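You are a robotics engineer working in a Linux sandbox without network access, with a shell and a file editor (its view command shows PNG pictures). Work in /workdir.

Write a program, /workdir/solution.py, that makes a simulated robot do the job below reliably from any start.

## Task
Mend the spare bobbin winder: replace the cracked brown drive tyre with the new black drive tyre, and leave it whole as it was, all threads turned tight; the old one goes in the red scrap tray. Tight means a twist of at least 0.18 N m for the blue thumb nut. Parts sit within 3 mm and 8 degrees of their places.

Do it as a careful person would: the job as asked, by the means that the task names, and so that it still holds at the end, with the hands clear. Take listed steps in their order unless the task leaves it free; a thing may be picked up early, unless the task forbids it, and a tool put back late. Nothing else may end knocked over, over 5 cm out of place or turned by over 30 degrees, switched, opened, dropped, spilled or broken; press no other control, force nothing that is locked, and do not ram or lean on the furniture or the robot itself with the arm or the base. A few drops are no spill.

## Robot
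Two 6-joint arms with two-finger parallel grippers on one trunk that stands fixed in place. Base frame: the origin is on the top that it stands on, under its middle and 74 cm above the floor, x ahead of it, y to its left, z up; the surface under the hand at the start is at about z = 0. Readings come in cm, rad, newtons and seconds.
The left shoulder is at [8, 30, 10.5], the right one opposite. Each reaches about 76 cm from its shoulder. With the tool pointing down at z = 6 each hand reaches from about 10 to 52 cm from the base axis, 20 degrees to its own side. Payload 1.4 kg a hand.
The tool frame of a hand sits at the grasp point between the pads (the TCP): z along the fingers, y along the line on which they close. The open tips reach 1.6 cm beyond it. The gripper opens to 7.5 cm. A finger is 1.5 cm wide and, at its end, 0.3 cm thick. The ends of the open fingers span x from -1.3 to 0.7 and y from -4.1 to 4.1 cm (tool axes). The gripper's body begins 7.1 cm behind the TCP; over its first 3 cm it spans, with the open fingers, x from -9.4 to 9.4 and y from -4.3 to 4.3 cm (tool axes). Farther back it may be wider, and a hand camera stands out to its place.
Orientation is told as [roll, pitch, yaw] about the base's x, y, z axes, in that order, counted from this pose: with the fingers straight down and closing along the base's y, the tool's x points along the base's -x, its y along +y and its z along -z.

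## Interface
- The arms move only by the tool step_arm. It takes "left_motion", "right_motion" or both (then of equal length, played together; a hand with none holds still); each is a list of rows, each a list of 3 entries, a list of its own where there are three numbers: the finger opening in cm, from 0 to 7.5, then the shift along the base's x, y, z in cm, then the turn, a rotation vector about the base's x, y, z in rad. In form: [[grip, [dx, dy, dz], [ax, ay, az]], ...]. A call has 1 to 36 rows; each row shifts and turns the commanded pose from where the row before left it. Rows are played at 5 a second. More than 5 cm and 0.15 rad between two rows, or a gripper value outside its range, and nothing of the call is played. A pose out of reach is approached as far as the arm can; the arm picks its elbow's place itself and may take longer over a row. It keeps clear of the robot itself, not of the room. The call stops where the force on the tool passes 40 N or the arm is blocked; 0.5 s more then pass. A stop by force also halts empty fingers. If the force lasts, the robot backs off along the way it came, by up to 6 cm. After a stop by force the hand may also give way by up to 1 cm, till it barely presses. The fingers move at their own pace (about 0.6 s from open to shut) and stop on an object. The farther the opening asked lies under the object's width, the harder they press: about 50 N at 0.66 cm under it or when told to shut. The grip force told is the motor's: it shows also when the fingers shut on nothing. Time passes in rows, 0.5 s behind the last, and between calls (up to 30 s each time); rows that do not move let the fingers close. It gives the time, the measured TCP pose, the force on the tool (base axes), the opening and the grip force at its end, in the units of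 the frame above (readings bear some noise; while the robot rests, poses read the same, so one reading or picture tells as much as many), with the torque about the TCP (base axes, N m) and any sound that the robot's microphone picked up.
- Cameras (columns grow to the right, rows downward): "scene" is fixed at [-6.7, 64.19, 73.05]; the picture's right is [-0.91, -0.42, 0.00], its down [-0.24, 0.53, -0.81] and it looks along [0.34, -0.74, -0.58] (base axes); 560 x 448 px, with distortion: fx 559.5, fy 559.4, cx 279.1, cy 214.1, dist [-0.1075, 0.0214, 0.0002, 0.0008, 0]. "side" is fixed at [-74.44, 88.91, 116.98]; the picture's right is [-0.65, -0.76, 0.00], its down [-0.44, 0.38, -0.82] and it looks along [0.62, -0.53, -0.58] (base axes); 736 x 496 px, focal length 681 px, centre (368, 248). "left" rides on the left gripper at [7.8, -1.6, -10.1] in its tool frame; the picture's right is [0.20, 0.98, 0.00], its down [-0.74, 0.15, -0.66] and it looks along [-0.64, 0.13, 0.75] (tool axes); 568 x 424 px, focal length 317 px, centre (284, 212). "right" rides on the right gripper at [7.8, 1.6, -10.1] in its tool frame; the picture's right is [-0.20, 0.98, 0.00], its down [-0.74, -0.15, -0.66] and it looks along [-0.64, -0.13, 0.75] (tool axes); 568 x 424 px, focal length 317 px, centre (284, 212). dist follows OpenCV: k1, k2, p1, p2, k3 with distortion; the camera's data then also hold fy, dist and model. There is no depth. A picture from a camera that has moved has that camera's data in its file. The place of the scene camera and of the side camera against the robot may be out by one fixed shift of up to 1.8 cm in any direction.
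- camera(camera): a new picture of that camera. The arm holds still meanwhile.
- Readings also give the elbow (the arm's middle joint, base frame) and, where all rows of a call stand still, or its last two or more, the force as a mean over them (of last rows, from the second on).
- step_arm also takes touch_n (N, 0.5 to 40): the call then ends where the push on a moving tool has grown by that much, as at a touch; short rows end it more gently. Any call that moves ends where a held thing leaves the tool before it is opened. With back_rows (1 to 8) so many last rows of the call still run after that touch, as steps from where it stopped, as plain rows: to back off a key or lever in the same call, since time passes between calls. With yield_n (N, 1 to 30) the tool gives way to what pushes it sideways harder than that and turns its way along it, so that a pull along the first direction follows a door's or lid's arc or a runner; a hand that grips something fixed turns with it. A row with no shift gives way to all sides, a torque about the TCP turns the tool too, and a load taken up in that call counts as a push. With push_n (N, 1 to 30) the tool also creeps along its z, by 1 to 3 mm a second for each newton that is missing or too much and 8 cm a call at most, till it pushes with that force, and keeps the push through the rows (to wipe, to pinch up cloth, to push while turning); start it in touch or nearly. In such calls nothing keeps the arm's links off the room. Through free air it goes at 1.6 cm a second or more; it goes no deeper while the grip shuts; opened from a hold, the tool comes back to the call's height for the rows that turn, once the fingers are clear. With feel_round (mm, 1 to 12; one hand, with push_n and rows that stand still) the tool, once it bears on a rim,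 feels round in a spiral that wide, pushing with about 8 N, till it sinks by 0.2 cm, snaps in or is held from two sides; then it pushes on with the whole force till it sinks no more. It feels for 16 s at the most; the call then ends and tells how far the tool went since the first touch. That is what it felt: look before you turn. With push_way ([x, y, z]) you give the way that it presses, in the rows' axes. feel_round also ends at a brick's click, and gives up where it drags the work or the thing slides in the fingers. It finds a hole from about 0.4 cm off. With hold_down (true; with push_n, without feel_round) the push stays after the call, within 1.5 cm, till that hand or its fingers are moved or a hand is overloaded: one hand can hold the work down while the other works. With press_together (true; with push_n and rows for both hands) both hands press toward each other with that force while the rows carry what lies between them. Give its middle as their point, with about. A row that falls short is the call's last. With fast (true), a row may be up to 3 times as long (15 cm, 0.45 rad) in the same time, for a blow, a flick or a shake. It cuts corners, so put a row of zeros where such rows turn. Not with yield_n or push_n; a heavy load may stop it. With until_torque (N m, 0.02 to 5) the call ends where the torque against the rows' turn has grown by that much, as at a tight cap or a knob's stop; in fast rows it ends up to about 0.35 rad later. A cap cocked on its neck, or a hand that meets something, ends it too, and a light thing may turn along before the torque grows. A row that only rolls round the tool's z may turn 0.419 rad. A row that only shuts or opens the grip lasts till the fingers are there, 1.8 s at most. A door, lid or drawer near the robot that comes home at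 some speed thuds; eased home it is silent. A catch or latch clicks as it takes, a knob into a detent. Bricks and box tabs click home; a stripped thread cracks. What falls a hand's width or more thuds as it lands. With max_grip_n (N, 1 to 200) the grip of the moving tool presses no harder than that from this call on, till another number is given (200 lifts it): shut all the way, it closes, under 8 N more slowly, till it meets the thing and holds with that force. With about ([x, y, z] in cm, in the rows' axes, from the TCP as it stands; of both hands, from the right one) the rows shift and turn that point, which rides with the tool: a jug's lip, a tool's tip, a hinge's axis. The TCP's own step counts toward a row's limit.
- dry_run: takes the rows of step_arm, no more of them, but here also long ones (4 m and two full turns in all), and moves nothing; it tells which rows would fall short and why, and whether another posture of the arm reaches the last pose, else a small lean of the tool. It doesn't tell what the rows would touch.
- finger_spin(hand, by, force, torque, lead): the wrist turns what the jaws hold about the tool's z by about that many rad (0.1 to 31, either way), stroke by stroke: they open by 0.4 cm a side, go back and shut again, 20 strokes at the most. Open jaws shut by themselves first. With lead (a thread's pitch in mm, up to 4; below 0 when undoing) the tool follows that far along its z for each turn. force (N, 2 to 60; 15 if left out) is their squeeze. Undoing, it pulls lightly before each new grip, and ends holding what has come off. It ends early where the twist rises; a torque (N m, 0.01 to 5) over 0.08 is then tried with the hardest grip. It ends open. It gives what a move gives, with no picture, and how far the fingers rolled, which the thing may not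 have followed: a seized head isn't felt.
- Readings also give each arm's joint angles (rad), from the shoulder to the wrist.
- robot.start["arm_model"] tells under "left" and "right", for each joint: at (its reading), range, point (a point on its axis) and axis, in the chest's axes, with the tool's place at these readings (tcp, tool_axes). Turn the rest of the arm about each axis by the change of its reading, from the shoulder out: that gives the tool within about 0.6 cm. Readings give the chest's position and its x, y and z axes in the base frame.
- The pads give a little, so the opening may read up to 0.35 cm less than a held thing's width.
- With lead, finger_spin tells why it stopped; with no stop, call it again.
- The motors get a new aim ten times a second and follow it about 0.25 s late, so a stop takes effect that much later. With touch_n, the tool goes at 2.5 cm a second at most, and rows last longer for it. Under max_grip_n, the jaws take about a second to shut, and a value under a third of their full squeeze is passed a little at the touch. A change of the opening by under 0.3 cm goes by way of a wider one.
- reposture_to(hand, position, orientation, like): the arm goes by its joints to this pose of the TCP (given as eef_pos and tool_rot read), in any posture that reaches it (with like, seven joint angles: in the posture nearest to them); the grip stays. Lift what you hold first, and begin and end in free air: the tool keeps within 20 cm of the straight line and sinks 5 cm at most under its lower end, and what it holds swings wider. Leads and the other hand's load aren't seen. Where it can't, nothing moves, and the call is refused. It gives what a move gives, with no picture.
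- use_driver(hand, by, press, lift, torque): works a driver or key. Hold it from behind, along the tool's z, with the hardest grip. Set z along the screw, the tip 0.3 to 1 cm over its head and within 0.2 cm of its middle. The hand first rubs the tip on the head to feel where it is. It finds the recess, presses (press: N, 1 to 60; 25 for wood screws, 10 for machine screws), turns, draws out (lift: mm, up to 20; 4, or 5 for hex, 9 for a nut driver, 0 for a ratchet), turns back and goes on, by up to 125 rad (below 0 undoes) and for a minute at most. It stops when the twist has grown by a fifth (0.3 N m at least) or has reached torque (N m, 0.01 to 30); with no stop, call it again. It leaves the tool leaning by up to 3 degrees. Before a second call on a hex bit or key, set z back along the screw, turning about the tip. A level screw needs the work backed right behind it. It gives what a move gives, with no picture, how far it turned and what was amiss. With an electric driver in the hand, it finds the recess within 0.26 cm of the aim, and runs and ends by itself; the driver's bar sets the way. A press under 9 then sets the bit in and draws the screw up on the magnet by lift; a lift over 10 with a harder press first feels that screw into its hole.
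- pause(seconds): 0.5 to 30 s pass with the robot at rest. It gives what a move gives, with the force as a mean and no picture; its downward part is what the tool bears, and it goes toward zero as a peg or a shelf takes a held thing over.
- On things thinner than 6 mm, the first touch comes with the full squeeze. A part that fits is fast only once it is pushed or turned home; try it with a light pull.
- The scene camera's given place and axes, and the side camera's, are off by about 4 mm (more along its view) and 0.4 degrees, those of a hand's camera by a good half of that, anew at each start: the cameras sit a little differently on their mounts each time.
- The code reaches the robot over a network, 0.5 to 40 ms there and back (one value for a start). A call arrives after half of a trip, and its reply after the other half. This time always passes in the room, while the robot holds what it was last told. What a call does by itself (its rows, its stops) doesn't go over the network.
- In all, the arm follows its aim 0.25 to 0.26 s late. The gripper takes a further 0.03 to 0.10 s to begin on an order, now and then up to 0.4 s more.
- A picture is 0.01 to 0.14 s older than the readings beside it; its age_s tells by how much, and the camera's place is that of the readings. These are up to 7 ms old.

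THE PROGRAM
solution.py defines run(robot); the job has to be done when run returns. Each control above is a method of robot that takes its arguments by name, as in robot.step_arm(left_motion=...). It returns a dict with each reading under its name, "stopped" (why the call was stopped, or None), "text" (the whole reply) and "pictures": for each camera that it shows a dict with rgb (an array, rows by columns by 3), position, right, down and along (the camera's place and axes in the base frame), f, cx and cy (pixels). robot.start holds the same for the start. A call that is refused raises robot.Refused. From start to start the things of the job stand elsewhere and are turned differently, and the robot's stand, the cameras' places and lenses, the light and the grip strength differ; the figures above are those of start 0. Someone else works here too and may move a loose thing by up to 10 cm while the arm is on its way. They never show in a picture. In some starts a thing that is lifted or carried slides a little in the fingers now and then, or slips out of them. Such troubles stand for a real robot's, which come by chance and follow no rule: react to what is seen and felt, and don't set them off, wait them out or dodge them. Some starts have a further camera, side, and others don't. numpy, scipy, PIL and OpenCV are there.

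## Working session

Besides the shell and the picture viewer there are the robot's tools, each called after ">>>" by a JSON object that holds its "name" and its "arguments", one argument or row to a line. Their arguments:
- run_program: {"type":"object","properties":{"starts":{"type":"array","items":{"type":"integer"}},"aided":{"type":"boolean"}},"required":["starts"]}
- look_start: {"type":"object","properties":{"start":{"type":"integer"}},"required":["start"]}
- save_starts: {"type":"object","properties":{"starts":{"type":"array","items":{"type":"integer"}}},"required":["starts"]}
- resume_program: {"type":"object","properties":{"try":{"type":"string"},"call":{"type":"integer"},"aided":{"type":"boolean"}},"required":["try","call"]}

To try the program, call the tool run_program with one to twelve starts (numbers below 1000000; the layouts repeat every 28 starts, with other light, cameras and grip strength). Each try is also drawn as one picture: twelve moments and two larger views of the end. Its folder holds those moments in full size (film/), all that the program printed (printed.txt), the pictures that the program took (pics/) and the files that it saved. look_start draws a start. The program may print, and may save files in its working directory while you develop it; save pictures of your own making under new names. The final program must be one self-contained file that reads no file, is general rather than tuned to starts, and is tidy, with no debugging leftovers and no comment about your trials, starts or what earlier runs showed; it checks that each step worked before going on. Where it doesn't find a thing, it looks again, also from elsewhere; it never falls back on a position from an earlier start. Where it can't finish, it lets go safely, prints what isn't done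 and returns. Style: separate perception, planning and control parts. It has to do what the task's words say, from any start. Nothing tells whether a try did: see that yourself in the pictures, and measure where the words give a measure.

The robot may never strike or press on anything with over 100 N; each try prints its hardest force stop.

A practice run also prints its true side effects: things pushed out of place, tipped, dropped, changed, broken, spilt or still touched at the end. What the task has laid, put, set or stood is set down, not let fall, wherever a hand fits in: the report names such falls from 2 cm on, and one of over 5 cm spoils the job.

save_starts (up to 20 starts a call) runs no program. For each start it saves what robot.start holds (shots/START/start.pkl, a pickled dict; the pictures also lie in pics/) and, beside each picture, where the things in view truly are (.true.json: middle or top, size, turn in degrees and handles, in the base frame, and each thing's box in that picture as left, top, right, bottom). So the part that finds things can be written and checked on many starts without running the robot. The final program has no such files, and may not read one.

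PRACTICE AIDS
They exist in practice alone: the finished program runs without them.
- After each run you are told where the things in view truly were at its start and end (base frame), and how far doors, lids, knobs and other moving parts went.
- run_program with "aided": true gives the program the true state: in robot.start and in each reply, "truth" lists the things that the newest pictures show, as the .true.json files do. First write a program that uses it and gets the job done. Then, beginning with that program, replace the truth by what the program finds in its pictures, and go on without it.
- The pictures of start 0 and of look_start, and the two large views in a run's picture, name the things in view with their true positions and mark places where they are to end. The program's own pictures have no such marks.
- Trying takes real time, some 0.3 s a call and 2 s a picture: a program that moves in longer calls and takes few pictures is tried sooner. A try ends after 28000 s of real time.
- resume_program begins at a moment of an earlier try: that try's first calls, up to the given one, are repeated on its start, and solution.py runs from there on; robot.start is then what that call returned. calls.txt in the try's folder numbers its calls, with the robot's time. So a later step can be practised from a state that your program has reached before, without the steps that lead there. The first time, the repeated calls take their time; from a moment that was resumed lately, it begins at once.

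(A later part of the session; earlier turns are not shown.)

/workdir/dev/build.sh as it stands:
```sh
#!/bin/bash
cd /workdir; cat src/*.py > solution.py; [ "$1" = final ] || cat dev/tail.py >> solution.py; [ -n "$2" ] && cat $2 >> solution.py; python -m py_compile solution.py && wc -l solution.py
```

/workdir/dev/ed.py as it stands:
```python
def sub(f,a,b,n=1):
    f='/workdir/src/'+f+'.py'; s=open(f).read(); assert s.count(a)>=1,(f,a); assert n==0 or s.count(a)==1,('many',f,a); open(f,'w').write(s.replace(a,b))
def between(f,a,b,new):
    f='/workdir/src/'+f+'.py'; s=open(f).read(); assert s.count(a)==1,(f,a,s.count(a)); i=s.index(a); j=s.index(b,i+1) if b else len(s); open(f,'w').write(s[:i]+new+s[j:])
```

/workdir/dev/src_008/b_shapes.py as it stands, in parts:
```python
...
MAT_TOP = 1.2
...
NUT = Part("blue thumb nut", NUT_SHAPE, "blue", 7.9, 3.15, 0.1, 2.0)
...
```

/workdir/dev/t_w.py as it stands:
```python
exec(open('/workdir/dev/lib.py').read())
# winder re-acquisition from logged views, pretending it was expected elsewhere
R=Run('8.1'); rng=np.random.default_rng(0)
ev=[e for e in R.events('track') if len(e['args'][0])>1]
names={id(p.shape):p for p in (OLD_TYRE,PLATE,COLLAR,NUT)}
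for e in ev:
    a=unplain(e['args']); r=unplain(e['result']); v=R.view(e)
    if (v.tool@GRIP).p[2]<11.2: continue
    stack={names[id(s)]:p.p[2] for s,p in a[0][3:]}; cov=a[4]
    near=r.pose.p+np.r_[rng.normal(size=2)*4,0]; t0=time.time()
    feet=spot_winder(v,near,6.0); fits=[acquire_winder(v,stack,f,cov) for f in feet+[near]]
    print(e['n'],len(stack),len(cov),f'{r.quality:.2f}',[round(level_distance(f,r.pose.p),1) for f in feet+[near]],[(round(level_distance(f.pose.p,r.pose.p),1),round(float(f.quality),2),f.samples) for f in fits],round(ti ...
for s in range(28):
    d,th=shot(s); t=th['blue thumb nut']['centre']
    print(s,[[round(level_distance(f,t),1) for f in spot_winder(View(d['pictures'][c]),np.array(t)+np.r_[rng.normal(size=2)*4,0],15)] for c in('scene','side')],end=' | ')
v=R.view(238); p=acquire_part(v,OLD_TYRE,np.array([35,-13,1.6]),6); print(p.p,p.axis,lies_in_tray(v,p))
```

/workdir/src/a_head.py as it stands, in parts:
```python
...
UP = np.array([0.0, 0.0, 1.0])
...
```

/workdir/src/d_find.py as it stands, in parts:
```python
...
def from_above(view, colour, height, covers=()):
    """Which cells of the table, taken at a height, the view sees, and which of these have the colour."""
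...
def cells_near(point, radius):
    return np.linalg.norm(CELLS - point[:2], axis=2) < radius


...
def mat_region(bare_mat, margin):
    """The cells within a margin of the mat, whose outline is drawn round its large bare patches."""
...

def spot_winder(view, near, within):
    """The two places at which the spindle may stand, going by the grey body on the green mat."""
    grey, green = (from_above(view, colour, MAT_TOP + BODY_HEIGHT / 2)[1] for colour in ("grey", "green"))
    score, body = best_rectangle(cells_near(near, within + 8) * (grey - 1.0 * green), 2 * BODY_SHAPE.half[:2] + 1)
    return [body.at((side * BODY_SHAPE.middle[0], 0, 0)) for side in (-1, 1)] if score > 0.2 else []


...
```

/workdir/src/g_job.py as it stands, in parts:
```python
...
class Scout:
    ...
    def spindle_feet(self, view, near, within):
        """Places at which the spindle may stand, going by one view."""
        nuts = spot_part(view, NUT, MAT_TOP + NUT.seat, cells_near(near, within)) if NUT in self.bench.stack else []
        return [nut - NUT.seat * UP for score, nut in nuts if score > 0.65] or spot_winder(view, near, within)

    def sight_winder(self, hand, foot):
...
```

```bash
cd /workdir && python - <<'E'
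exec(open('dev/ed.py').read())
sub('d_find','def spot_winder(view, near, within):','def spot_winder(view, region):')
sub('d_find','cells_near(near, within + 8) * (grey','region * (grey')
sub('g_job','''        return [nut - NUT.seat * UP for score, nut in nuts if score > 0.65] or spot_winder(view, near, within)
''','''        mat = mat_region(self.bench.bare_mat | from_above(view, "green", MAT_TOP)[1], 1.0)
        return ([nut - NUT.seat * UP for score, nut in nuts if score > 0.65]
                or spot_winder(view, mat & cells_near(near, within + 8)))
''')
s=open('dev/t_w.py').read()
s=s.replace("spot_winder(v,near,6.0)","sw(v,near,6.0)").replace("spot_winder(View","sw(View").replace("R=Run","def sw(v,near,w): return spot_winder(v,mat_region(from_above(v,'green',MAT_TOP)[1],1.0)&cells_near(near,w+8))\nR=Run").replace("for e in ev:","for e in ev[:0]:")
open('dev/t_w.py','w').write(s)
E
python dev/t_w.py; dev/build.sh
```

```text
0 [[4.3, 1.0], [3.7, 0.7]] | 1 [[4.2, 1.2], [2.7, 1.8]] | 2 [[3.9, 0.6], [3.7, 0.7]] | 3 [[3.2, 1.2], [5.0, 3.3]] | 4 [[3.8, 0.9], [2.9, 1.5]] | 5 [[4.8, 1.0], [3.0, 1.9]] | 6 [[4.0, 1.3], [5.3, 1.4]] | 7 [[4.2, 1.6], [4.9, 0.6]] | 8 [[3.3, 1.1], [4.5, 1.3]] | 9 [[3.9, 0.8], [3.0, 1.5]] | 10 [[4.9, 1.3], [4.4, 0.9]] | 11 [[4.7, 1.1], [16.9, 13.4]] | 12 [[3.8, 0.5], [3.5, 0.8]] | 13 [[2.1, 2.5], [3.4, 1.0]] | 14 [[7.2, 5.2], [2.8, 2.1]] | 15 [[4.2, 0.4], [3.9, 0.5]] | 16 [[5.4, 1.0], [4.3, 0.8]] | 17 [[4.7, 0.7], [4.1, 0.6]] | 18 [[3.2, 2.0], [3.4, 1.6]] | 19 [[6.2, 1.9], [6.0, 1.6]] | 20 [[3.9, 0.6], [4.8, 0.7]] | 21 [[3.0, 1.8], [3.5, 1.1]] | 22 [[5.3, 0.9], [5.4, 1.3]] | 23 [[5.5, 1.2], [5.7, 1.4]] | 24 [[5.0, 1.3], [4.5, 1.5]] | 25 [[7.9, 4.7], [4.3, 0.3]] | 26 [[4.5, 1.8], [4.4, 1.7]] | 27 [[3.7, 2.1], [4.2, 1.1]] | [ 35.04 -13.3    1.22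] [0.01 0.02 1.  ] True
1892 solution.py
```

>>> {"name": "run_program", "arguments": {
  "starts": [30,42,48,45,44,51,28,53,46,34,55,50],
  "aided": true
}}

```text
start 30: the program ran to its end; ended at 683 s after 448 calls; force stops 0; side effects: none; picture: runs/010_start30/film.png
truly, at the start (base frame, cm): spare winder body middle [35.5, 4.1, 5.6], turned -139.0 degrees; black drive tyre middle [18.9, -15.5, 1.8], turned 68.0 degrees; clamp plate middle [37.1, 5.5, 7.3], turned -139.0 degrees; blue thumb nut middle [37.1, 5.5, 9.9], turned -139.0 degrees; cracked brown drive tyre middle [37.1, 5.5, 6.0], turned -139.0 degrees; scrap tray top [32.7, -14.7, 1.6], turned -161.0 degrees; red cone spring middle [42.2, 30.0, 2.9], turned -90.0 degrees; green cone spring middle [36.0, 30.0, 2.9], turned -90.0 degrees; tension knob middle [42.2, 23.6, 2.2], turned -90.0 degrees; tension knob middle [36.0, 23.6, 2.2], turned -90.0 degrees; black release collar middle [42.2, 36.4, 2.4], turned -90.0 degrees; black release collar middle [36.0, 36.4, 2.4], turned -90.0 degrees; yellow cone spring middle [48.4, 30.0, 2.9], turned -90.0 degrees; tension knob middle [48.4, 23.6, 2.2], turned -90.0 degrees; black release collar middle [48.4, 36.4, 2.4], turned -90.0 degrees; tension unit kit board middle [36.0, 39.6, 1.3], turned -90.0 degrees
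truly, at the end (base frame, cm): spare winder body middle [35.5, 4.0, 5.6], turned -139.0 degrees; black drive tyre middle [37.2, 5.5, 6.0], turned 84.0 degrees; clamp plate middle [37.2, 5.5, 7.3], turned -144.0 degrees; brass collar middle [37.2, 5.5, 8.5], turned -154.0 degrees; blue thumb nut middle [37.2, 5.5, 9.9], turned 165.0 degrees; cracked brown drive tyre middle [32.8, -14.7, 2.2], turned 170.0 degrees; scrap tray top [32.8, -14.7, 1.6], turned -161.0 degrees; red cone spring middle [42.2, 30.0, 2.9], turned -90.0 degrees; green cone spring middle [36.0, 30.0, 2.9], turned -90.0 degrees; tension knob middle [42.2, 23.6, 2.2], turned -90.0 degrees; tension knob middle [36.0, 23.6, 2.2], turned -90.0 degrees; black release collar middle [42.2, 36.4, 2.4], turned -90.0 degrees; black release collar middle [36.0, 36.4, 2.4], turned -90.0 degrees; yellow cone spring middle [48.4, 30.0, 2.9], turned -90.0 degrees; tension knob middle [48.4, 23.6, 2.2], turned -90.0 degrees; black release collar middle [48.4, 36.4, 2.4], turned -90.0 degrees
The winder is mended.
calls 448 clock 683 real 1113

start 42: the program ran to its end; ended at 709 s after 515 calls; force stops 0; side effects: none; picture: runs/010_start42/film.png
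truly, at the start (base frame, cm): spare winder body middle [24.8, 3.8, 5.6], turned -59.0 degrees; black drive tyre middle [11.7, 5.7, 1.6], turned 113.0 degrees; clamp plate middle [23.6, 5.7, 7.3], turned -59.0 degrees; blue thumb nut middle [23.6, 5.7, 9.9], turned -59.0 degrees; cracked brown drive tyre middle [23.6, 5.7, 6.0], turned -59.0 degrees; scrap tray top [37.1, -14.6, 1.6], turned -83.0 degrees; tension knob middle [37.2, 28.6, 2.2], turned -90.0 degrees; tension knob middle [43.4, 28.6, 2.2], turned -90.0 degrees; red cone spring middle [37.2, 35.0, 2.9], turned -90.0 degrees; yellow cone spring middle [43.4, 35.0, 2.9], turned -90.0 degrees; tension knob middle [31.0, 28.6, 2.2], turned -90.0 degrees; green cone spring middle [31.0, 35.0, 2.9], turned -90.0 degrees; black release collar middle [37.2, 41.4, 2.4], turned -90.0 degrees; black release collar middle [43.4, 41.4, 2.4], turned -90.0 degrees; black release collar middle [31.0, 41.4, 2.4], turned -90.0 degrees; red scrap tray middle [37.1, -14.6, 2.3], turned -83.0 degrees
truly, at the end (base frame, cm): spare winder body middle [24.8, 3.8, 5.6], turned -59.0 degrees; black drive tyre middle [23.6, 5.7, 6.0], turned 171.0 degrees; clamp plate middle [23.6, 5.7, 7.3], turned -63.0 degrees; brass collar middle [23.6, 5.7, 8.5], turned -62.0 degrees; blue thumb nut middle [23.6, 5.7, 9.9], turned -98.0 degrees; cracked brown drive tyre middle [36.9, -14.7, 2.2], turned -155.0 degrees; scrap tray top [37.1, -14.5, 1.6], turned -83.0 degrees; tension knob middle [37.2, 28.6, 2.2], turned -90.0 degrees; tension knob middle [43.4, 28.6, 2.2], turned -90.0 degrees; red cone spring middle [37.2, 35.0, 2.9], turned -90.0 degrees; yellow cone spring middle [43.4, 35.0, 2.9], turned -90.0 degrees; tension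 knob middle [31.0, 28.6, 2.2], turned -90.0 degrees; green cone spring middle [31.0, 35.0, 2.9], turned -90.0 degrees; black release collar middle [37.2, 41.4, 2.4], turned -90.0 degrees; black release collar middle [43.4, 41.4, 2.4], turned -90.0 degrees; red scrap tray middle [37.1, -14.5, 2.3], turned -83.0 degrees
take off the clamp plate: the clamp plate sticks on the spindle
do up the thumb nut: the blue thumb nut isn't where it was
The winder is mended.
calls 515 clock 709 real 1145

start 48: the program ran to its end; ended at 613 s after 444 calls; force stops 0; side effects: none; picture: runs/010_start48/film.png
truly, at the start (base frame, cm): spare winder body middle [32.9, 9.7, 5.6], turned -93.0 degrees; black drive tyre middle [18.9, 12.9, 1.5], turned 71.0 degrees; clamp plate middle [33.0, 11.9, 7.3], turned -93.0 degrees; blue thumb nut middle [33.0, 11.9, 9.9], turned -93.0 degrees; cracked brown drive tyre middle [33.0, 11.9, 6.0], turned -93.0 degrees; scrap tray top [23.8, -9.7, 1.6], turned -60.0 degrees; tension knob middle [42.2, 28.6, 2.2], turned -90.0 degrees; tension knob middle [36.0, 28.6, 2.2], turned -90.0 degrees; red cone spring middle [42.2, 35.0, 2.9], turned -90.0 degrees; green cone spring middle [36.0, 35.0, 2.9], turned -90.0 degrees; tension knob middle [48.4, 28.6, 2.2], turned -90.0 degrees; yellow cone spring middle [48.4, 35.0, 2.9], turned -90.0 degrees; black release collar middle [42.2, 41.4, 2.4], turned -90.0 degrees; black release collar middle [36.0, 41.4, 2.4], turned -90.0 degrees; tension unit base middle [27.2, 34.4, 4.5], turned -90.0 degrees; black release collar middle [48.4, 41.4, 2.4], turned -90.0 degrees
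truly, at the end (base frame, cm): spare winder body middle [32.9, 9.7, 5.6], turned -93.0 degrees; black drive tyre middle [33.1, 11.9, 6.0], turned 39.0 degrees; clamp plate middle [33.0, 12.0, 7.3], turned -116.0 degrees; brass collar middle [33.1, 11.9, 8.5], turned -96.0 degrees; blue thumb nut middle [33.0, 11.9, 9.9], turned -108.0 degrees; cracked brown drive tyre middle [24.0, -10.0, 2.2], turned -176.0 degrees; scrap tray top [23.9, -9.7, 1.6], turned -60.0 degrees; tension knob middle [42.2, 28.6, 2.2], turned -90.0 degrees; tension knob middle [36.0, 28.6, 2.2], turned -90.0 degrees; red cone spring middle [42.2, 35.0, 2.9], turned -90.0 degrees; green cone spring middle [36.0, 35.0, 2.9], turned -90.0 degrees; tension knob middle [48.4, 28.6, 2.2], turned -90.0 degrees; yellow cone spring middle [48.4, 35.0, 2.9], turned -90.0 degrees; black release collar middle [42.2, 41.4, 2.4], turned -90.0 degrees; black release collar middle [36.0, 41.4, 2.4], turned -90.0 degrees; tension unit base middle [27.2, 34.4, 4.5], turned -90.0 degrees
The winder is mended.
calls 444 clock 613 real 1051

start 45: the program ran to its end; ended at 827 s after 537 calls; force stops 0; side effects: none; picture: runs/010_start45/film.png
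truly, at the start (base frame, cm): spare winder body middle [29.3, 0.5, 5.6], turned -47.0 degrees; black drive tyre middle [11.3, 2.0, 1.3], turned -120.0 degrees; clamp plate middle [27.8, 2.1, 7.3], turned -47.0 degrees; brass collar middle [27.8, 2.1, 8.5], turned -47.0 degrees; blue thumb nut middle [27.8, 2.1, 9.9], turned -47.0 degrees; cracked brown drive tyre middle [27.8, 2.1, 6.0], turned -47.0 degrees; scrap tray top [36.8, -20.6, 1.6], turned -87.0 degrees; black release collar middle [37.2, 31.4, 2.4], turned -90.0 degrees; black release collar middle [43.4, 31.4, 2.4], turned -90.0 degrees; red cone spring middle [37.2, 25.0, 2.9], turned -90.0 degrees; yellow cone spring middle [43.4, 25.0, 2.9], turned -90.0 degrees; tension disc middle [37.2, 37.8, 2.3], turned -90.0 degrees; black release collar middle [31.0, 31.4, 2.4], turned -90.0 degrees; tension disc middle [43.4, 37.8, 2.3], turned -90.0 degrees; green cone spring middle [31.0, 25.0, 2.9], turned -90.0 degrees; red scrap tray middle [36.8, -20.6, 2.3], turned -87.0 degrees
truly, at the end (base frame, cm): spare winder body middle [29.3, 0.5, 5.6], turned -47.0 degrees; black drive tyre middle [27.8, 2.2, 6.0], turned 77.0 degrees; clamp plate middle [27.9, 2.1, 7.3], turned -48.0 degrees; brass collar middle [27.9, 2.2, 8.5], turned -60.0 degrees; blue thumb nut middle [27.8, 2.1, 9.9], turned -64.0 degrees; cracked brown drive tyre middle [36.8, -20.8, 2.2], turned -23.0 degrees; scrap tray top [36.8, -20.6, 1.6], turned -87.0 degrees; black release collar middle [37.2, 31.4, 2.4], turned -90.0 degrees; black release collar middle [43.4, 31.4, 2.4], turned -90.0 degrees; red cone spring middle [37.2, 25.0, 2.9], turned -90.0 degrees; yellow cone spring middle [43.4, 25.0, 2.9], turned -90.0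 degrees; black release collar middle [31.0, 31.4, 2.4], turned -90.0 degrees; tension disc middle [37.2, 37.8, 2.3], turned -90.0 degrees; tension disc middle [43.4, 37.8, 2.3], turned -90.0 degrees; green cone spring middle [31.0, 25.0, 2.9], turned -90.0 degrees; red scrap tray middle [36.8, -20.6, 2.3], turned -87.0 degrees
lay the old tyre in the scrap tray: the cracked brown tyre isn't where it was
fit the new black tyre: the fingers didn't get round the new black tyre
fit the new black tyre: the fingers didn't get round the new black tyre
The winder is mended.
calls 537 clock 827 real 1303

start 44: the program ran to its end; ended at 631 s after 439 calls; force stops 0; side effects: none; picture: runs/010_start44/film.png
truly, at the start (base frame, cm): spare winder body middle [35.2, 1.8, 5.6], turned -106.0 degrees; black drive tyre middle [28.5, -13.4, 1.8], turned -105.0 degrees; clamp plate middle [35.8, 4.0, 7.3], turned -106.0 degrees; blue thumb nut middle [35.8, 4.0, 9.9], turned -106.0 degrees; cracked brown drive tyre middle [35.8, 4.0, 6.0], turned -106.0 degrees; scrap tray top [16.8, 2.4, 1.4], turned 173.0 degrees; red cone spring middle [42.2, 30.0, 2.9], turned -90.0 degrees; green cone spring middle [36.0, 30.0, 2.9], turned -90.0 degrees; tension knob middle [42.2, 23.6, 2.2], turned -90.0 degrees; tension knob middle [36.0, 23.6, 2.2], turned -90.0 degrees; black release collar middle [42.2, 36.4, 2.4], turned -90.0 degrees; black release collar middle [36.0, 36.4, 2.4], turned -90.0 degrees; yellow cone spring middle [48.4, 30.0, 2.9], turned -90.0 degrees; tension knob middle [48.4, 23.6, 2.2], turned -90.0 degrees; black release collar middle [48.4, 36.4, 2.4], turned -90.0 degrees; tension unit kit board middle [36.0, 39.6, 1.3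], turned -90.0 degrees
truly, at the end (base frame, cm): spare winder body middle [35.2, 1.8, 5.6], turned -106.0 degrees; black drive tyre middle [35.8, 3.9, 6.0], turned -86.0 degrees; clamp plate middle [35.8, 3.9, 7.3], turned -113.0 degrees; brass collar middle [35.8, 3.9, 8.5], turned -85.0 degrees; blue thumb nut middle [35.8, 4.0, 9.9], turned -95.0 degrees; cracked brown drive tyre middle [16.8, 2.8, 1.9], turned -136.0 degrees; scrap tray top [16.8, 2.4, 1.4], turned 171.0 degrees; red cone spring middle [42.2, 30.0, 2.9], turned -90.0 degrees; green cone spring middle [36.0, 30.0, 2.9], turned -90.0 degrees; black release collar middle [42.2, 36.4, 2.4], turned -90.0 degrees; black release collar middle [36.0, 36.4, 2.4], turned -90.0 degrees; yellow cone spring middle [48.4, 30.0, 2.9], turned -90.0 degrees; black release collar middle [48.4, 36.4, 2.4], turned -90.0 degrees; tension unit base middle [27.2, 29.4, 4.5], turned -90.0 degrees; tension unit kit board middle [36.0, 39.6, 1.3], turned -90.0 degrees; tension disc middle [42.2, 42.8, 2.3], turned -90.0 degrees
The winder is mended.
calls 439 clock 631 real 1058

start 51: the program ran to its end; ended at 629 s after 453 calls; force stops 0; side effects: none; picture: runs/010_start51/film.png
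truly, at the start (base frame, cm): spare winder body middle [32.9, 2.9, 5.6], turned -103.0 degrees; black drive tyre middle [23.4, 11.6, 1.8], turned 171.0 degrees; clamp plate middle [33.4, 5.0, 7.3], turned -103.0 degrees; blue thumb nut middle [33.4, 5.0, 9.9], turned -103.0 degrees; cracked brown drive tyre middle [33.4, 5.0, 6.0], turned -103.0 degrees; scrap tray top [18.4, -4.7, 1.6], turned 161.0 degrees; red cone spring middle [42.2, 30.0, 2.9], turned -90.0 degrees; green cone spring middle [36.0, 30.0, 2.9], turned -90.0 degrees; tension knob middle [42.2, 23.6, 2.2], turned -90.0 degrees; tension knob middle [36.0, 23.6, 2.2], turned -90.0 degrees; black release collar middle [42.2, 36.4, 2.4], turned -90.0 degrees; black release collar middle [36.0, 36.4, 2.4], turned -90.0 degrees; yellow cone spring middle [48.4, 30.0, 2.9], turned -90.0 degrees; tension knob middle [48.4, 23.6, 2.2], turned -90.0 degrees; black release collar middle [48.4, 36.4, 2.4], turned -90.0 degrees; tension unit base middle [27.2, 29.4, 4.5], turned -90.0 degrees
truly, at the end (base frame, cm): spare winder body middle [32.9, 2.9, 5.6], turned -103.0 degrees; black drive tyre middle [33.4, 5.1, 6.0], turned 164.0 degrees; clamp plate middle [33.4, 5.1, 7.3], turned -114.0 degrees; brass collar middle [33.4, 5.1, 8.5], turned -113.0 degrees; blue thumb nut middle [33.4, 5.1, 9.9], turned -72.0 degrees; cracked brown drive tyre middle [18.5, -5.0, 2.2], turned -134.0 degrees; scrap tray top [18.4, -4.7, 1.6], turned 161.0 degrees; red cone spring middle [42.2, 30.0, 2.9], turned -90.0 degrees; green cone spring middle [36.0, 30.0, 2.9], turned -90.0 degrees; tension knob middle [42.2, 23.6, 2.2], turned -90.0 degrees; black release collar middle [42.2, 36.4, 2.4], turned -90.0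 degrees; tension knob middle [36.0, 23.6, 2.2], turned -90.0 degrees; black release collar middle [36.0, 36.4, 2.4], turned -90.0 degrees; yellow cone spring middle [48.4, 30.0, 2.9], turned -90.0 degrees; tension knob middle [48.4, 23.6, 2.2], turned -90.0 degrees; black release collar middle [48.4, 36.4, 2.4], turned -90.0 degrees
The winder is mended.
calls 453 clock 629 real 1054

start 28: the program ran to its end; ended at 402 s after 262 calls; force stops 0; side effects: none; picture: runs/010_start28/film.png
truly, at the start (base frame, cm): spare winder body middle [33.2, -8.2, 5.6], turned -98.0 degrees; black drive tyre middle [17.3, 2.5, 1.6], turned 12.0 degrees; clamp plate middle [33.5, -6.0, 7.3], turned -98.0 degrees; brass collar middle [33.5, -6.0, 8.5], turned -98.0 degrees; blue thumb nut middle [33.5, -6.0, 9.9], turned -98.0 degrees; cracked brown drive tyre middle [33.5, -6.0, 6.0], turned -98.0 degrees; scrap tray top [39.7, -27.1, 1.6], turned -91.0 degrees; black release collar middle [42.2, 26.4, 2.4], turned -90.0 degrees; tension disc middle [42.2, 32.8, 2.3], turned -90.0 degrees; black release collar middle [36.0, 26.4, 2.4], turned -90.0 degrees; red scrap tray middle [39.7, -27.1, 2.3], turned -91.0 degrees; tension disc middle [36.0, 32.8, 2.3], turned -90.0 degrees; tension unit kit board middle [36.0, 29.6, 1.3], turned -90.0 degrees; black release collar middle [48.4, 26.4, 2.4], turned -90.0 degrees; tension disc middle [48.4, 32.8, 2.3], turned -90.0 degrees; red cone spring middle [42.2, 20.0, 2.9], turned -90.0 degrees
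truly, at the end (base frame, cm): spare winder body middle [33.2, -8.2, 5.6], turned -98.0 degrees; black drive tyre middle [17.3, 2.5, 1.6], turned 12.0 degrees; clamp plate middle [23.9, -4.7, 1.9], turned -76.0 degrees; brass collar middle [43.3, -15.0, 1.8], turned -117.0 degrees; blue thumb nut middle [25.1, -19.0, 2.0], turned 159.0 degrees; cracked brown drive tyre middle [39.4, -27.3, 2.2], turned -134.0 degrees; scrap tray top [39.7, -27.1, 1.6], turned -91.0 degrees; black release collar middle [42.2, 26.4, 2.4], turned -90.0 degrees; tension disc middle [42.2, 32.8, 2.3], turned -90.0 degrees; black release collar middle [36.0, 26.4, 2.4], turned -90.0 degrees; red scrap tray middle [39.7, -27.1, 2.3], turned -91.0 degrees; tension disc middle [36.0, 32.8, 2.3], turned -90.0 degrees; tension unit kit board middle [36.0, 29.6, 1.3], turned -90.0 degrees; black release collar middle [48.4, 26.4, 2.4], turned -90.0 degrees; tension disc middle [48.4, 32.8, 2.3], turned -90.0 degrees; red cone spring middle [42.2, 20.0, 2.9], turned -90.0 degrees
fit the new black tyre: the fingers didn't get round the new black tyre
fit the new black tyre: the fingers didn't get round the new black tyre
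fit the new black tyre: the fingers didn't get round the new black tyre
fit the new black tyre: the fingers didn't get round the new black tyre
Not done: fit the new black tyre; fit the clamp plate; fit the brass collar; do up the thumb nut
calls 262 clock 402 real 604

start 53: the program ran to its end; ended at 344 s after 234 calls; force stops 0; side effects: none; picture: runs/010_start53/film.png
truly, at the start (base frame, cm): spare winder body middle [34.0, 1.9, 5.6], turned -101.0 degrees; black drive tyre middle [25.1, 9.8, 1.8], turned -93.0 degrees; clamp plate middle [34.4, 4.1, 7.3], turned -101.0 degrees; blue thumb nut middle [34.4, 4.1, 9.9], turned -101.0 degrees; cracked brown drive tyre middle [34.4, 4.1, 6.0], turned -101.0 degrees; scrap tray top [24.8, -15.9, 1.6], turned -71.0 degrees; red cone spring middle [42.2, 30.0, 2.9], turned -90.0 degrees; green cone spring middle [36.0, 30.0, 2.9], turned -90.0 degrees; tension knob middle [42.2, 23.6, 2.2], turned -90.0 degrees; tension knob middle [36.0, 23.6, 2.2], turned -90.0 degrees; black release collar middle [42.2, 36.4, 2.4], turned -90.0 degrees; black release collar middle [36.0, 36.4, 2.4], turned -90.0 degrees; yellow cone spring middle [48.4, 30.0, 2.9], turned -90.0 degrees; tension knob middle [48.4, 23.6, 2.2], turned -90.0 degrees; black release collar middle [48.4, 36.4, 2.4], turned -90.0 degrees; tension unit base middle [27.2, 29.4, 4.5], turned -90.0 degrees
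truly, at the end (base frame, cm): spare winder body middle [34.0, 1.9, 5.6], turned -101.0 degrees; black drive tyre middle [25.1, 9.8, 1.8], turned -93.0 degrees; clamp plate middle [24.9, -2.0, 1.9], turned -74.0 degrees; brass collar middle [25.0, 2.8, 1.8], turned -71.0 degrees; blue thumb nut middle [45.3, 7.7, 2.0], turned -110.0 degrees; cracked brown drive tyre middle [34.0, 4.7, 6.6], turned -103.0 degrees; scrap tray top [24.8, -15.9, 1.6], turned -71.0 degrees; red cone spring middle [42.2, 30.0, 2.9], turned -90.0 degrees; green cone spring middle [36.0, 30.0, 2.9], turned -90.0 degrees; tension knob middle [42.2, 23.6, 2.2], turned -90.0 degrees; tension knob middle [36.0, 23.6, 2.2], turned -90.0 degrees; black release collar middle [42.2, 36.4, 2.4], turned -90.0 degrees; black release collar middle [36.0, 36.4, 2.4], turned -90.0 degrees; yellow cone spring middle [48.4, 30.0, 2.9], turned -90.0 degrees; tension knob middle [48.4, 23.6, 2.2], turned -90.0 degrees; black release collar middle [48.4, 36.4, 2.4], turned -90.0 degrees
lay the old tyre in the scrap tray: there is no room on the mat for the cracked brown tyre
lay the old tyre in the scrap tray: there is no room on the mat for the cracked brown tyre
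lay the old tyre in the scrap tray: there is no room on the mat for the cracked brown tyre
lay the old tyre in the scrap tray: there is no room on the mat for the cracked brown tyre
stand clear: there is no room on the mat for the cracked brown tyre
Not done: lay the old tyre in the scrap tray; fit the new black tyre; fit the clamp plate; fit the brass collar; do up the thumb nut
calls 234 clock 344 real 555

start 46: the program ran to its end; ended at 351 s after 225 calls; force stops 0; side effects: none; picture: runs/010_start46/film.png
truly, at the start (base frame, cm): spare winder body middle [37.2, 4.5, 5.6], turned -131.0 degrees; black drive tyre middle [25.5, -13.4, 1.8], turned 0.0 degrees; clamp plate middle [38.7, 6.1, 7.3], turned -131.0 degrees; blue thumb nut middle [38.7, 6.1, 9.9], turned -131.0 degrees; cracked brown drive tyre middle [38.7, 6.1, 6.0], turned -131.0 degrees; scrap tray top [37.3, -13.4, 1.6], turned 109.0 degrees; red cone spring middle [42.2, 30.0, 2.9], turned -90.0 degrees; green cone spring middle [36.0, 30.0, 2.9], turned -90.0 degrees; tension knob middle [42.2, 23.6, 2.2], turned -90.0 degrees; black release collar middle [42.2, 36.4, 2.4], turned -90.0 degrees; tension knob middle [36.0, 23.6, 2.2], turned -90.0 degrees; black release collar middle [36.0, 36.4, 2.4], turned -90.0 degrees; yellow cone spring middle [48.4, 30.0, 2.9], turned -90.0 degrees; tension knob middle [48.4, 23.6, 2.2], turned -90.0 degrees; black release collar middle [48.4, 36.4, 2.4], turned -90.0 degrees; tension unit kit board middle [36.0, 39.6, 1.3], turned -90.0 degrees
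truly, at the end (base frame, cm): spare winder body middle [37.2, 4.4, 5.6], turned -131.0 degrees; black drive tyre middle [25.5, -13.5, 1.8], turned 0.0 degrees; clamp plate middle [25.8, 2.9, 1.9], turned -112.0 degrees; brass collar middle [26.1, -3.2, 1.8], turned -156.0 degrees; blue thumb nut middle [26.9, 9.9, 2.0], turned -128.0 degrees; cracked brown drive tyre middle [45.3, 12.0, 1.8], turned -85.0 degrees; scrap tray top [37.3, -13.4, 1.6], turned 109.0 degrees; red cone spring middle [42.2, 30.0, 2.9], turned -90.0 degrees; green cone spring middle [36.0, 30.0, 2.9], turned -90.0 degrees; tension knob middle [42.2, 23.6, 2.2], turned -90.0 degrees; black release collar middle [42.2, 36.4, 2.4], turned -90.0 degrees; tension knob middle [36.0, 23.6, 2.2], turned -90.0 degrees; black release collar middle [36.0, 36.4, 2.4], turned -90.0 degrees; yellow cone spring middle [48.4, 30.0, 2.9], turned -90.0 degrees; tension knob middle [48.4, 23.6, 2.2], turned -90.0 degrees; black release collar middle [48.4, 36.4, 2.4], turned -90.0 degrees
take off the blue thumb nut: the left arm stopped on its way (out of reach)
lay the old tyre in the scrap tray: there is no room on the mat for the cracked brown tyre
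lay the old tyre in the scrap tray: there is no room on the mat for the cracked brown tyre
lay the old tyre in the scrap tray: there is no room on the mat for the cracked brown tyre
lay the old tyre in the scrap tray: there is no room on the mat for the cracked brown tyre
Not done: lay the old tyre in the scrap tray; fit the new black tyre; fit the clamp plate; fit the brass collar; do up the thumb nut
calls 225 clock 351 real 599

start 34: the program ran to its end; ended at 523 s after 413 calls; force stops 0; side effects: none; picture: runs/010_start34/film.png
truly, at the start (base frame, cm): spare winder body middle [36.7, -7.9, 5.6], turned -70.0 degrees; black drive tyre middle [20.6, -13.1, 1.8], turned 78.0 degrees; clamp plate middle [35.9, -5.8, 7.3], turned -70.0 degrees; blue thumb nut middle [35.9, -5.8, 9.9], turned -70.0 degrees; cracked brown drive tyre middle [35.9, -5.8, 6.0], turned -70.0 degrees; scrap tray top [30.1, -31.8, 1.6], turned 120.0 degrees; black release collar middle [42.2, 26.4, 2.4], turned -90.0 degrees; tension disc middle [42.2, 32.8, 2.3], turned -90.0 degrees; black release collar middle [36.0, 26.4, 2.4], turned -90.0 degrees; tension disc middle [36.0, 32.8, 2.3], turned -90.0 degrees; tension unit kit board middle [36.0, 29.6, 1.3], turned -90.0 degrees; black release collar middle [48.4, 26.4, 2.4], turned -90.0 degrees; tension disc middle [48.4, 32.8, 2.3], turned -90.0 degrees; red cone spring middle [42.2, 20.0, 2.9], turned -90.0 degrees; green cone spring middle [36.0, 20.0, 2.9], turned -90.0 degrees; tension disc middle [42.2, 39.2, 2.3], turned -90.0 degrees
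truly, at the end (base frame, cm): spare winder body middle [36.7, -7.9, 5.6], turned -70.0 degrees; black drive tyre middle [36.0, -5.8, 6.0], turned 96.0 degrees; clamp plate middle [36.0, -5.8, 7.3], turned -74.0 degrees; brass collar middle [36.0, -5.8, 8.6], turned -76.0 degrees; blue thumb nut middle [36.0, -5.8, 10.4], turned -39.0 degrees; cracked brown drive tyre middle [30.1, -31.9, 2.2], turned -113.0 degrees; scrap tray top [30.1, -31.8, 1.6], turned 120.0 degrees; black release collar middle [42.2, 26.4, 2.4], turned -90.0 degrees; tension disc middle [42.2, 32.8, 2.3], turned -90.0 degrees; black release collar middle [36.0, 26.4, 2.4], turned -90.0 degrees; tension disc middle [36.0, 32.8, 2.3], turned -90.0 degrees; tension unit kit board middle [36.0, 29.6, 1.3], turned -90.0 degrees; black release collar middle [48.4, 26.4, 2.4], turned -90.0 degrees; tension disc middle [48.4, 32.8, 2.3], turned -90.0 degrees; red cone spring middle [42.2, 20.0, 2.9], turned -90.0 degrees; tension disc middle [42.2, 39.2, 2.3], turned -90.0 degrees
do up the thumb nut: the blue thumb nut isn't on the spindle
do up the thumb nut: the blue thumb nut isn't on the spindle
do up the thumb nut: the blue thumb nut isn't on the spindle
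do up the thumb nut: the blue thumb nut isn't on the spindle
Not done: do up the thumb nut
calls 413 clock 523 real 868

start 55: the program ran to its end; ended at 698 s after 450 calls; force stops 0; side effects: none; picture: runs/010_start55/film.png
truly, at the start (base frame, cm): spare winder body middle [31.9, 2.3, 5.6], turned -77.0 degrees; black drive tyre middle [15.9, -3.6, 1.7], turned -57.0 degrees; clamp plate middle [31.4, 4.5, 7.3], turned -77.0 degrees; brass collar middle [31.4, 4.5, 8.5], turned -77.0 degrees; blue thumb nut middle [31.4, 4.5, 9.9], turned -77.0 degrees; cracked brown drive tyre middle [31.4, 4.5, 6.0], turned -77.0 degrees; scrap tray top [23.8, -14.6, 1.6], turned -78.0 degrees; red cone spring middle [42.2, 30.0, 2.9], turned -90.0 degrees; green cone spring middle [36.0, 30.0, 2.9], turned -90.0 degrees; tension knob middle [42.2, 23.6, 2.2], turned -90.0 degrees; tension knob middle [36.0, 23.6, 2.2], turned -90.0 degrees; black release collar middle [42.2, 36.4, 2.4], turned -90.0 degrees; black release collar middle [36.0, 36.4, 2.4], turned -90.0 degrees; yellow cone spring middle [48.4, 30.0, 2.9], turned -90.0 degrees; tension knob middle [48.4, 23.6, 2.2], turned -90.0 degrees; black release collar middle [48.4, 36.4, 2.4], turned -90.0 degrees
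truly, at the end (base frame, cm): spare winder body middle [31.9, 2.3, 5.6], turned -77.0 degrees; black drive tyre middle [31.4, 4.5, 6.0], turned -122.0 degrees; clamp plate middle [31.4, 4.4, 7.3], turned -73.0 degrees; brass collar middle [31.4, 4.5, 8.5], turned -71.0 degrees; blue thumb nut middle [31.4, 4.5, 9.9], turned -101.0 degrees; cracked brown drive tyre middle [24.0, -14.5, 2.2], turned -58.0 degrees; scrap tray top [23.8, -14.7, 1.6], turned -78.0 degrees; red cone spring middle [42.2, 30.0, 2.9], turned -90.0 degrees; green cone spring middle [36.0, 30.0, 2.9], turned -90.0 degrees; tension knob middle [42.2, 23.6, 2.2], turned -90.0 degrees; tension knob middle [36.0, 23.6, 2.2], turned -90.0 degrees; black release collar middle [42.2, 36.4, 2.4], turned -90.0 degrees; black release collar middle [36.0, 36.4, 2.4], turned -90.0 degrees; tension knob middle [48.4, 23.6, 2.2], turned -90.0 degrees; black release collar middle [48.4, 36.4, 2.4], turned -90.0 degrees; tension unit base middle [27.2, 29.4, 4.5], turned -90.0 degrees
fit the new black tyre: the left arm stopped on its way (out of reach)
The winder is mended.
calls 450 clock 698 real 1123

start 50: the program ran to its end; ended at 680 s after 477 calls; force stops 0; side effects: none; picture: runs/010_start50/film.png
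truly, at the start (base frame, cm): spare winder body middle [39.3, 3.7, 5.6], turned -43.0 degrees; black drive tyre middle [21.4, 0.8, 1.8], turned -100.0 degrees; clamp plate middle [37.7, 5.2, 7.3], turned -43.0 degrees; blue thumb nut middle [37.7, 5.2, 9.9], turned -43.0 degrees; cracked brown drive tyre middle [37.7, 5.2, 6.0], turned -43.0 degrees; scrap tray top [42.2, -15.6, 1.6], turned -92.0 degrees; tension knob middle [42.2, 28.6, 2.2], turned -90.0 degrees; tension knob middle [36.0, 28.6, 2.2], turned -90.0 degrees; red cone spring middle [42.2, 35.0, 2.9], turned -90.0 degrees; green cone spring middle [36.0, 35.0, 2.9], turned -90.0 degrees; tension knob middle [48.4, 28.6, 2.2], turned -90.0 degrees; yellow cone spring middle [48.4, 35.0, 2.9], turned -90.0 degrees; black release collar middle [42.2, 41.4, 2.4], turned -90.0 degrees; black release collar middle [36.0, 41.4, 2.4], turned -90.0 degrees; tension unit base middle [27.2, 34.4, 4.5], turned -90.0 degrees; black release collar middle [48.4, 41.4, 2.4], turned -90.0 degrees
truly, at the end (base frame, cm): spare winder body middle [39.3, 3.8, 5.6], turned -43.0 degrees; black drive tyre middle [37.7, 5.3, 6.0], turned -78.0 degrees; clamp plate middle [37.7, 5.3, 7.3], turned -46.0 degrees; brass collar middle [37.7, 5.3, 8.5], turned -37.0 degrees; blue thumb nut middle [37.7, 5.3, 9.9], turned 29.0 degrees; cracked brown drive tyre middle [42.4, -15.6, 2.2], turned -149.0 degrees; scrap tray top [42.2, -15.6, 1.6], turned -92.0 degrees; tension knob middle [42.2, 28.6, 2.2], turned -90.0 degrees; tension knob middle [36.0, 28.6, 2.2], turned -90.0 degrees; red cone spring middle [42.2, 35.0, 2.9], turned -90.0 degrees; green cone spring middle [36.0, 35.0, 2.9], turned -90.0 degrees; tension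 knob middle [48.4, 28.6, 2.2], turned -90.0 degrees; yellow cone spring middle [48.4, 35.0, 2.9], turned -90.0 degrees; black release collar middle [42.2, 41.4, 2.4], turned -90.0 degrees; black release collar middle [36.0, 41.4, 2.4], turned -90.0 degrees; tension unit base middle [27.2, 34.4, 4.5], turned -90.0 degrees
The winder is mended.
calls 477 clock 680 real 1112
```

```bash
cd /workdir; grep -H SETBACK runs/010*/trace.txt | cut -c10-150 | tr -s ' ' | awk -F/ '{c[$1]++; if(c[$1]<=3)print}'
```

```text
start28/trace.txt: 217 ! SETBACK in pick_up: the fingers didn't get round the new black tyre
start28/trace.txt: 235 ! SETBACK in pick_up: the fingers didn't get round the new black tyre
start28/trace.txt: 248 ! SETBACK in pick_up: the fingers didn't get round the new black tyre
start34/trace.txt: 362 ! SETBACK in measure: the blue thumb nut isn't on the spindle
start34/trace.txt: 378 ! SETBACK in measure: the blue thumb nut isn't on the spindle
start34/trace.txt: 396 ! SETBACK in measure: the blue thumb nut isn't on the spindle
start42/trace.txt: 156 ! SETBACK in draw_off: the clamp plate sticks on the spindle
start42/trace.txt: 389 ! SETBACK in pick_up: the blue thumb nut isn't where it was
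start42/trace.txt: 393 ! SETBACK in measure: the blue thumb nut isn't on the spindle
start45/trace.txt: 200 ! SETBACK in pick_up: the cracked brown tyre isn't where it was
start45/trace.txt: 205 ! SETBACK in measure: the cracked brown tyre isn't on the spindle
start45/trace.txt: 258 ! SETBACK in pick_up: the fingers didn't get round the new black tyre
start46/trace.txt: 36 ! SETBACK in reach_round: the left arm stopped on its way (out of reach)
start46/trace.txt: 208 ! SETBACK in park: there is no room on the mat for the cracked brown tyre
start46/trace.txt: 212 ! SETBACK in park: there is no room on the mat for the cracked brown tyre
start53/trace.txt: 200 ! SETBACK in park: there is no room on the mat for the cracked brown tyre
start53/trace.txt: 202 ! SETBACK in park: there is no room on the mat for the cracked brown tyre
start53/trace.txt: 204 ! SETBACK in park: there is no room on the mat for the cracked brown tyre
start55/trace.txt: 220 ! SETBACK in pick_up: the left arm stopped on its way (out of reach)
```

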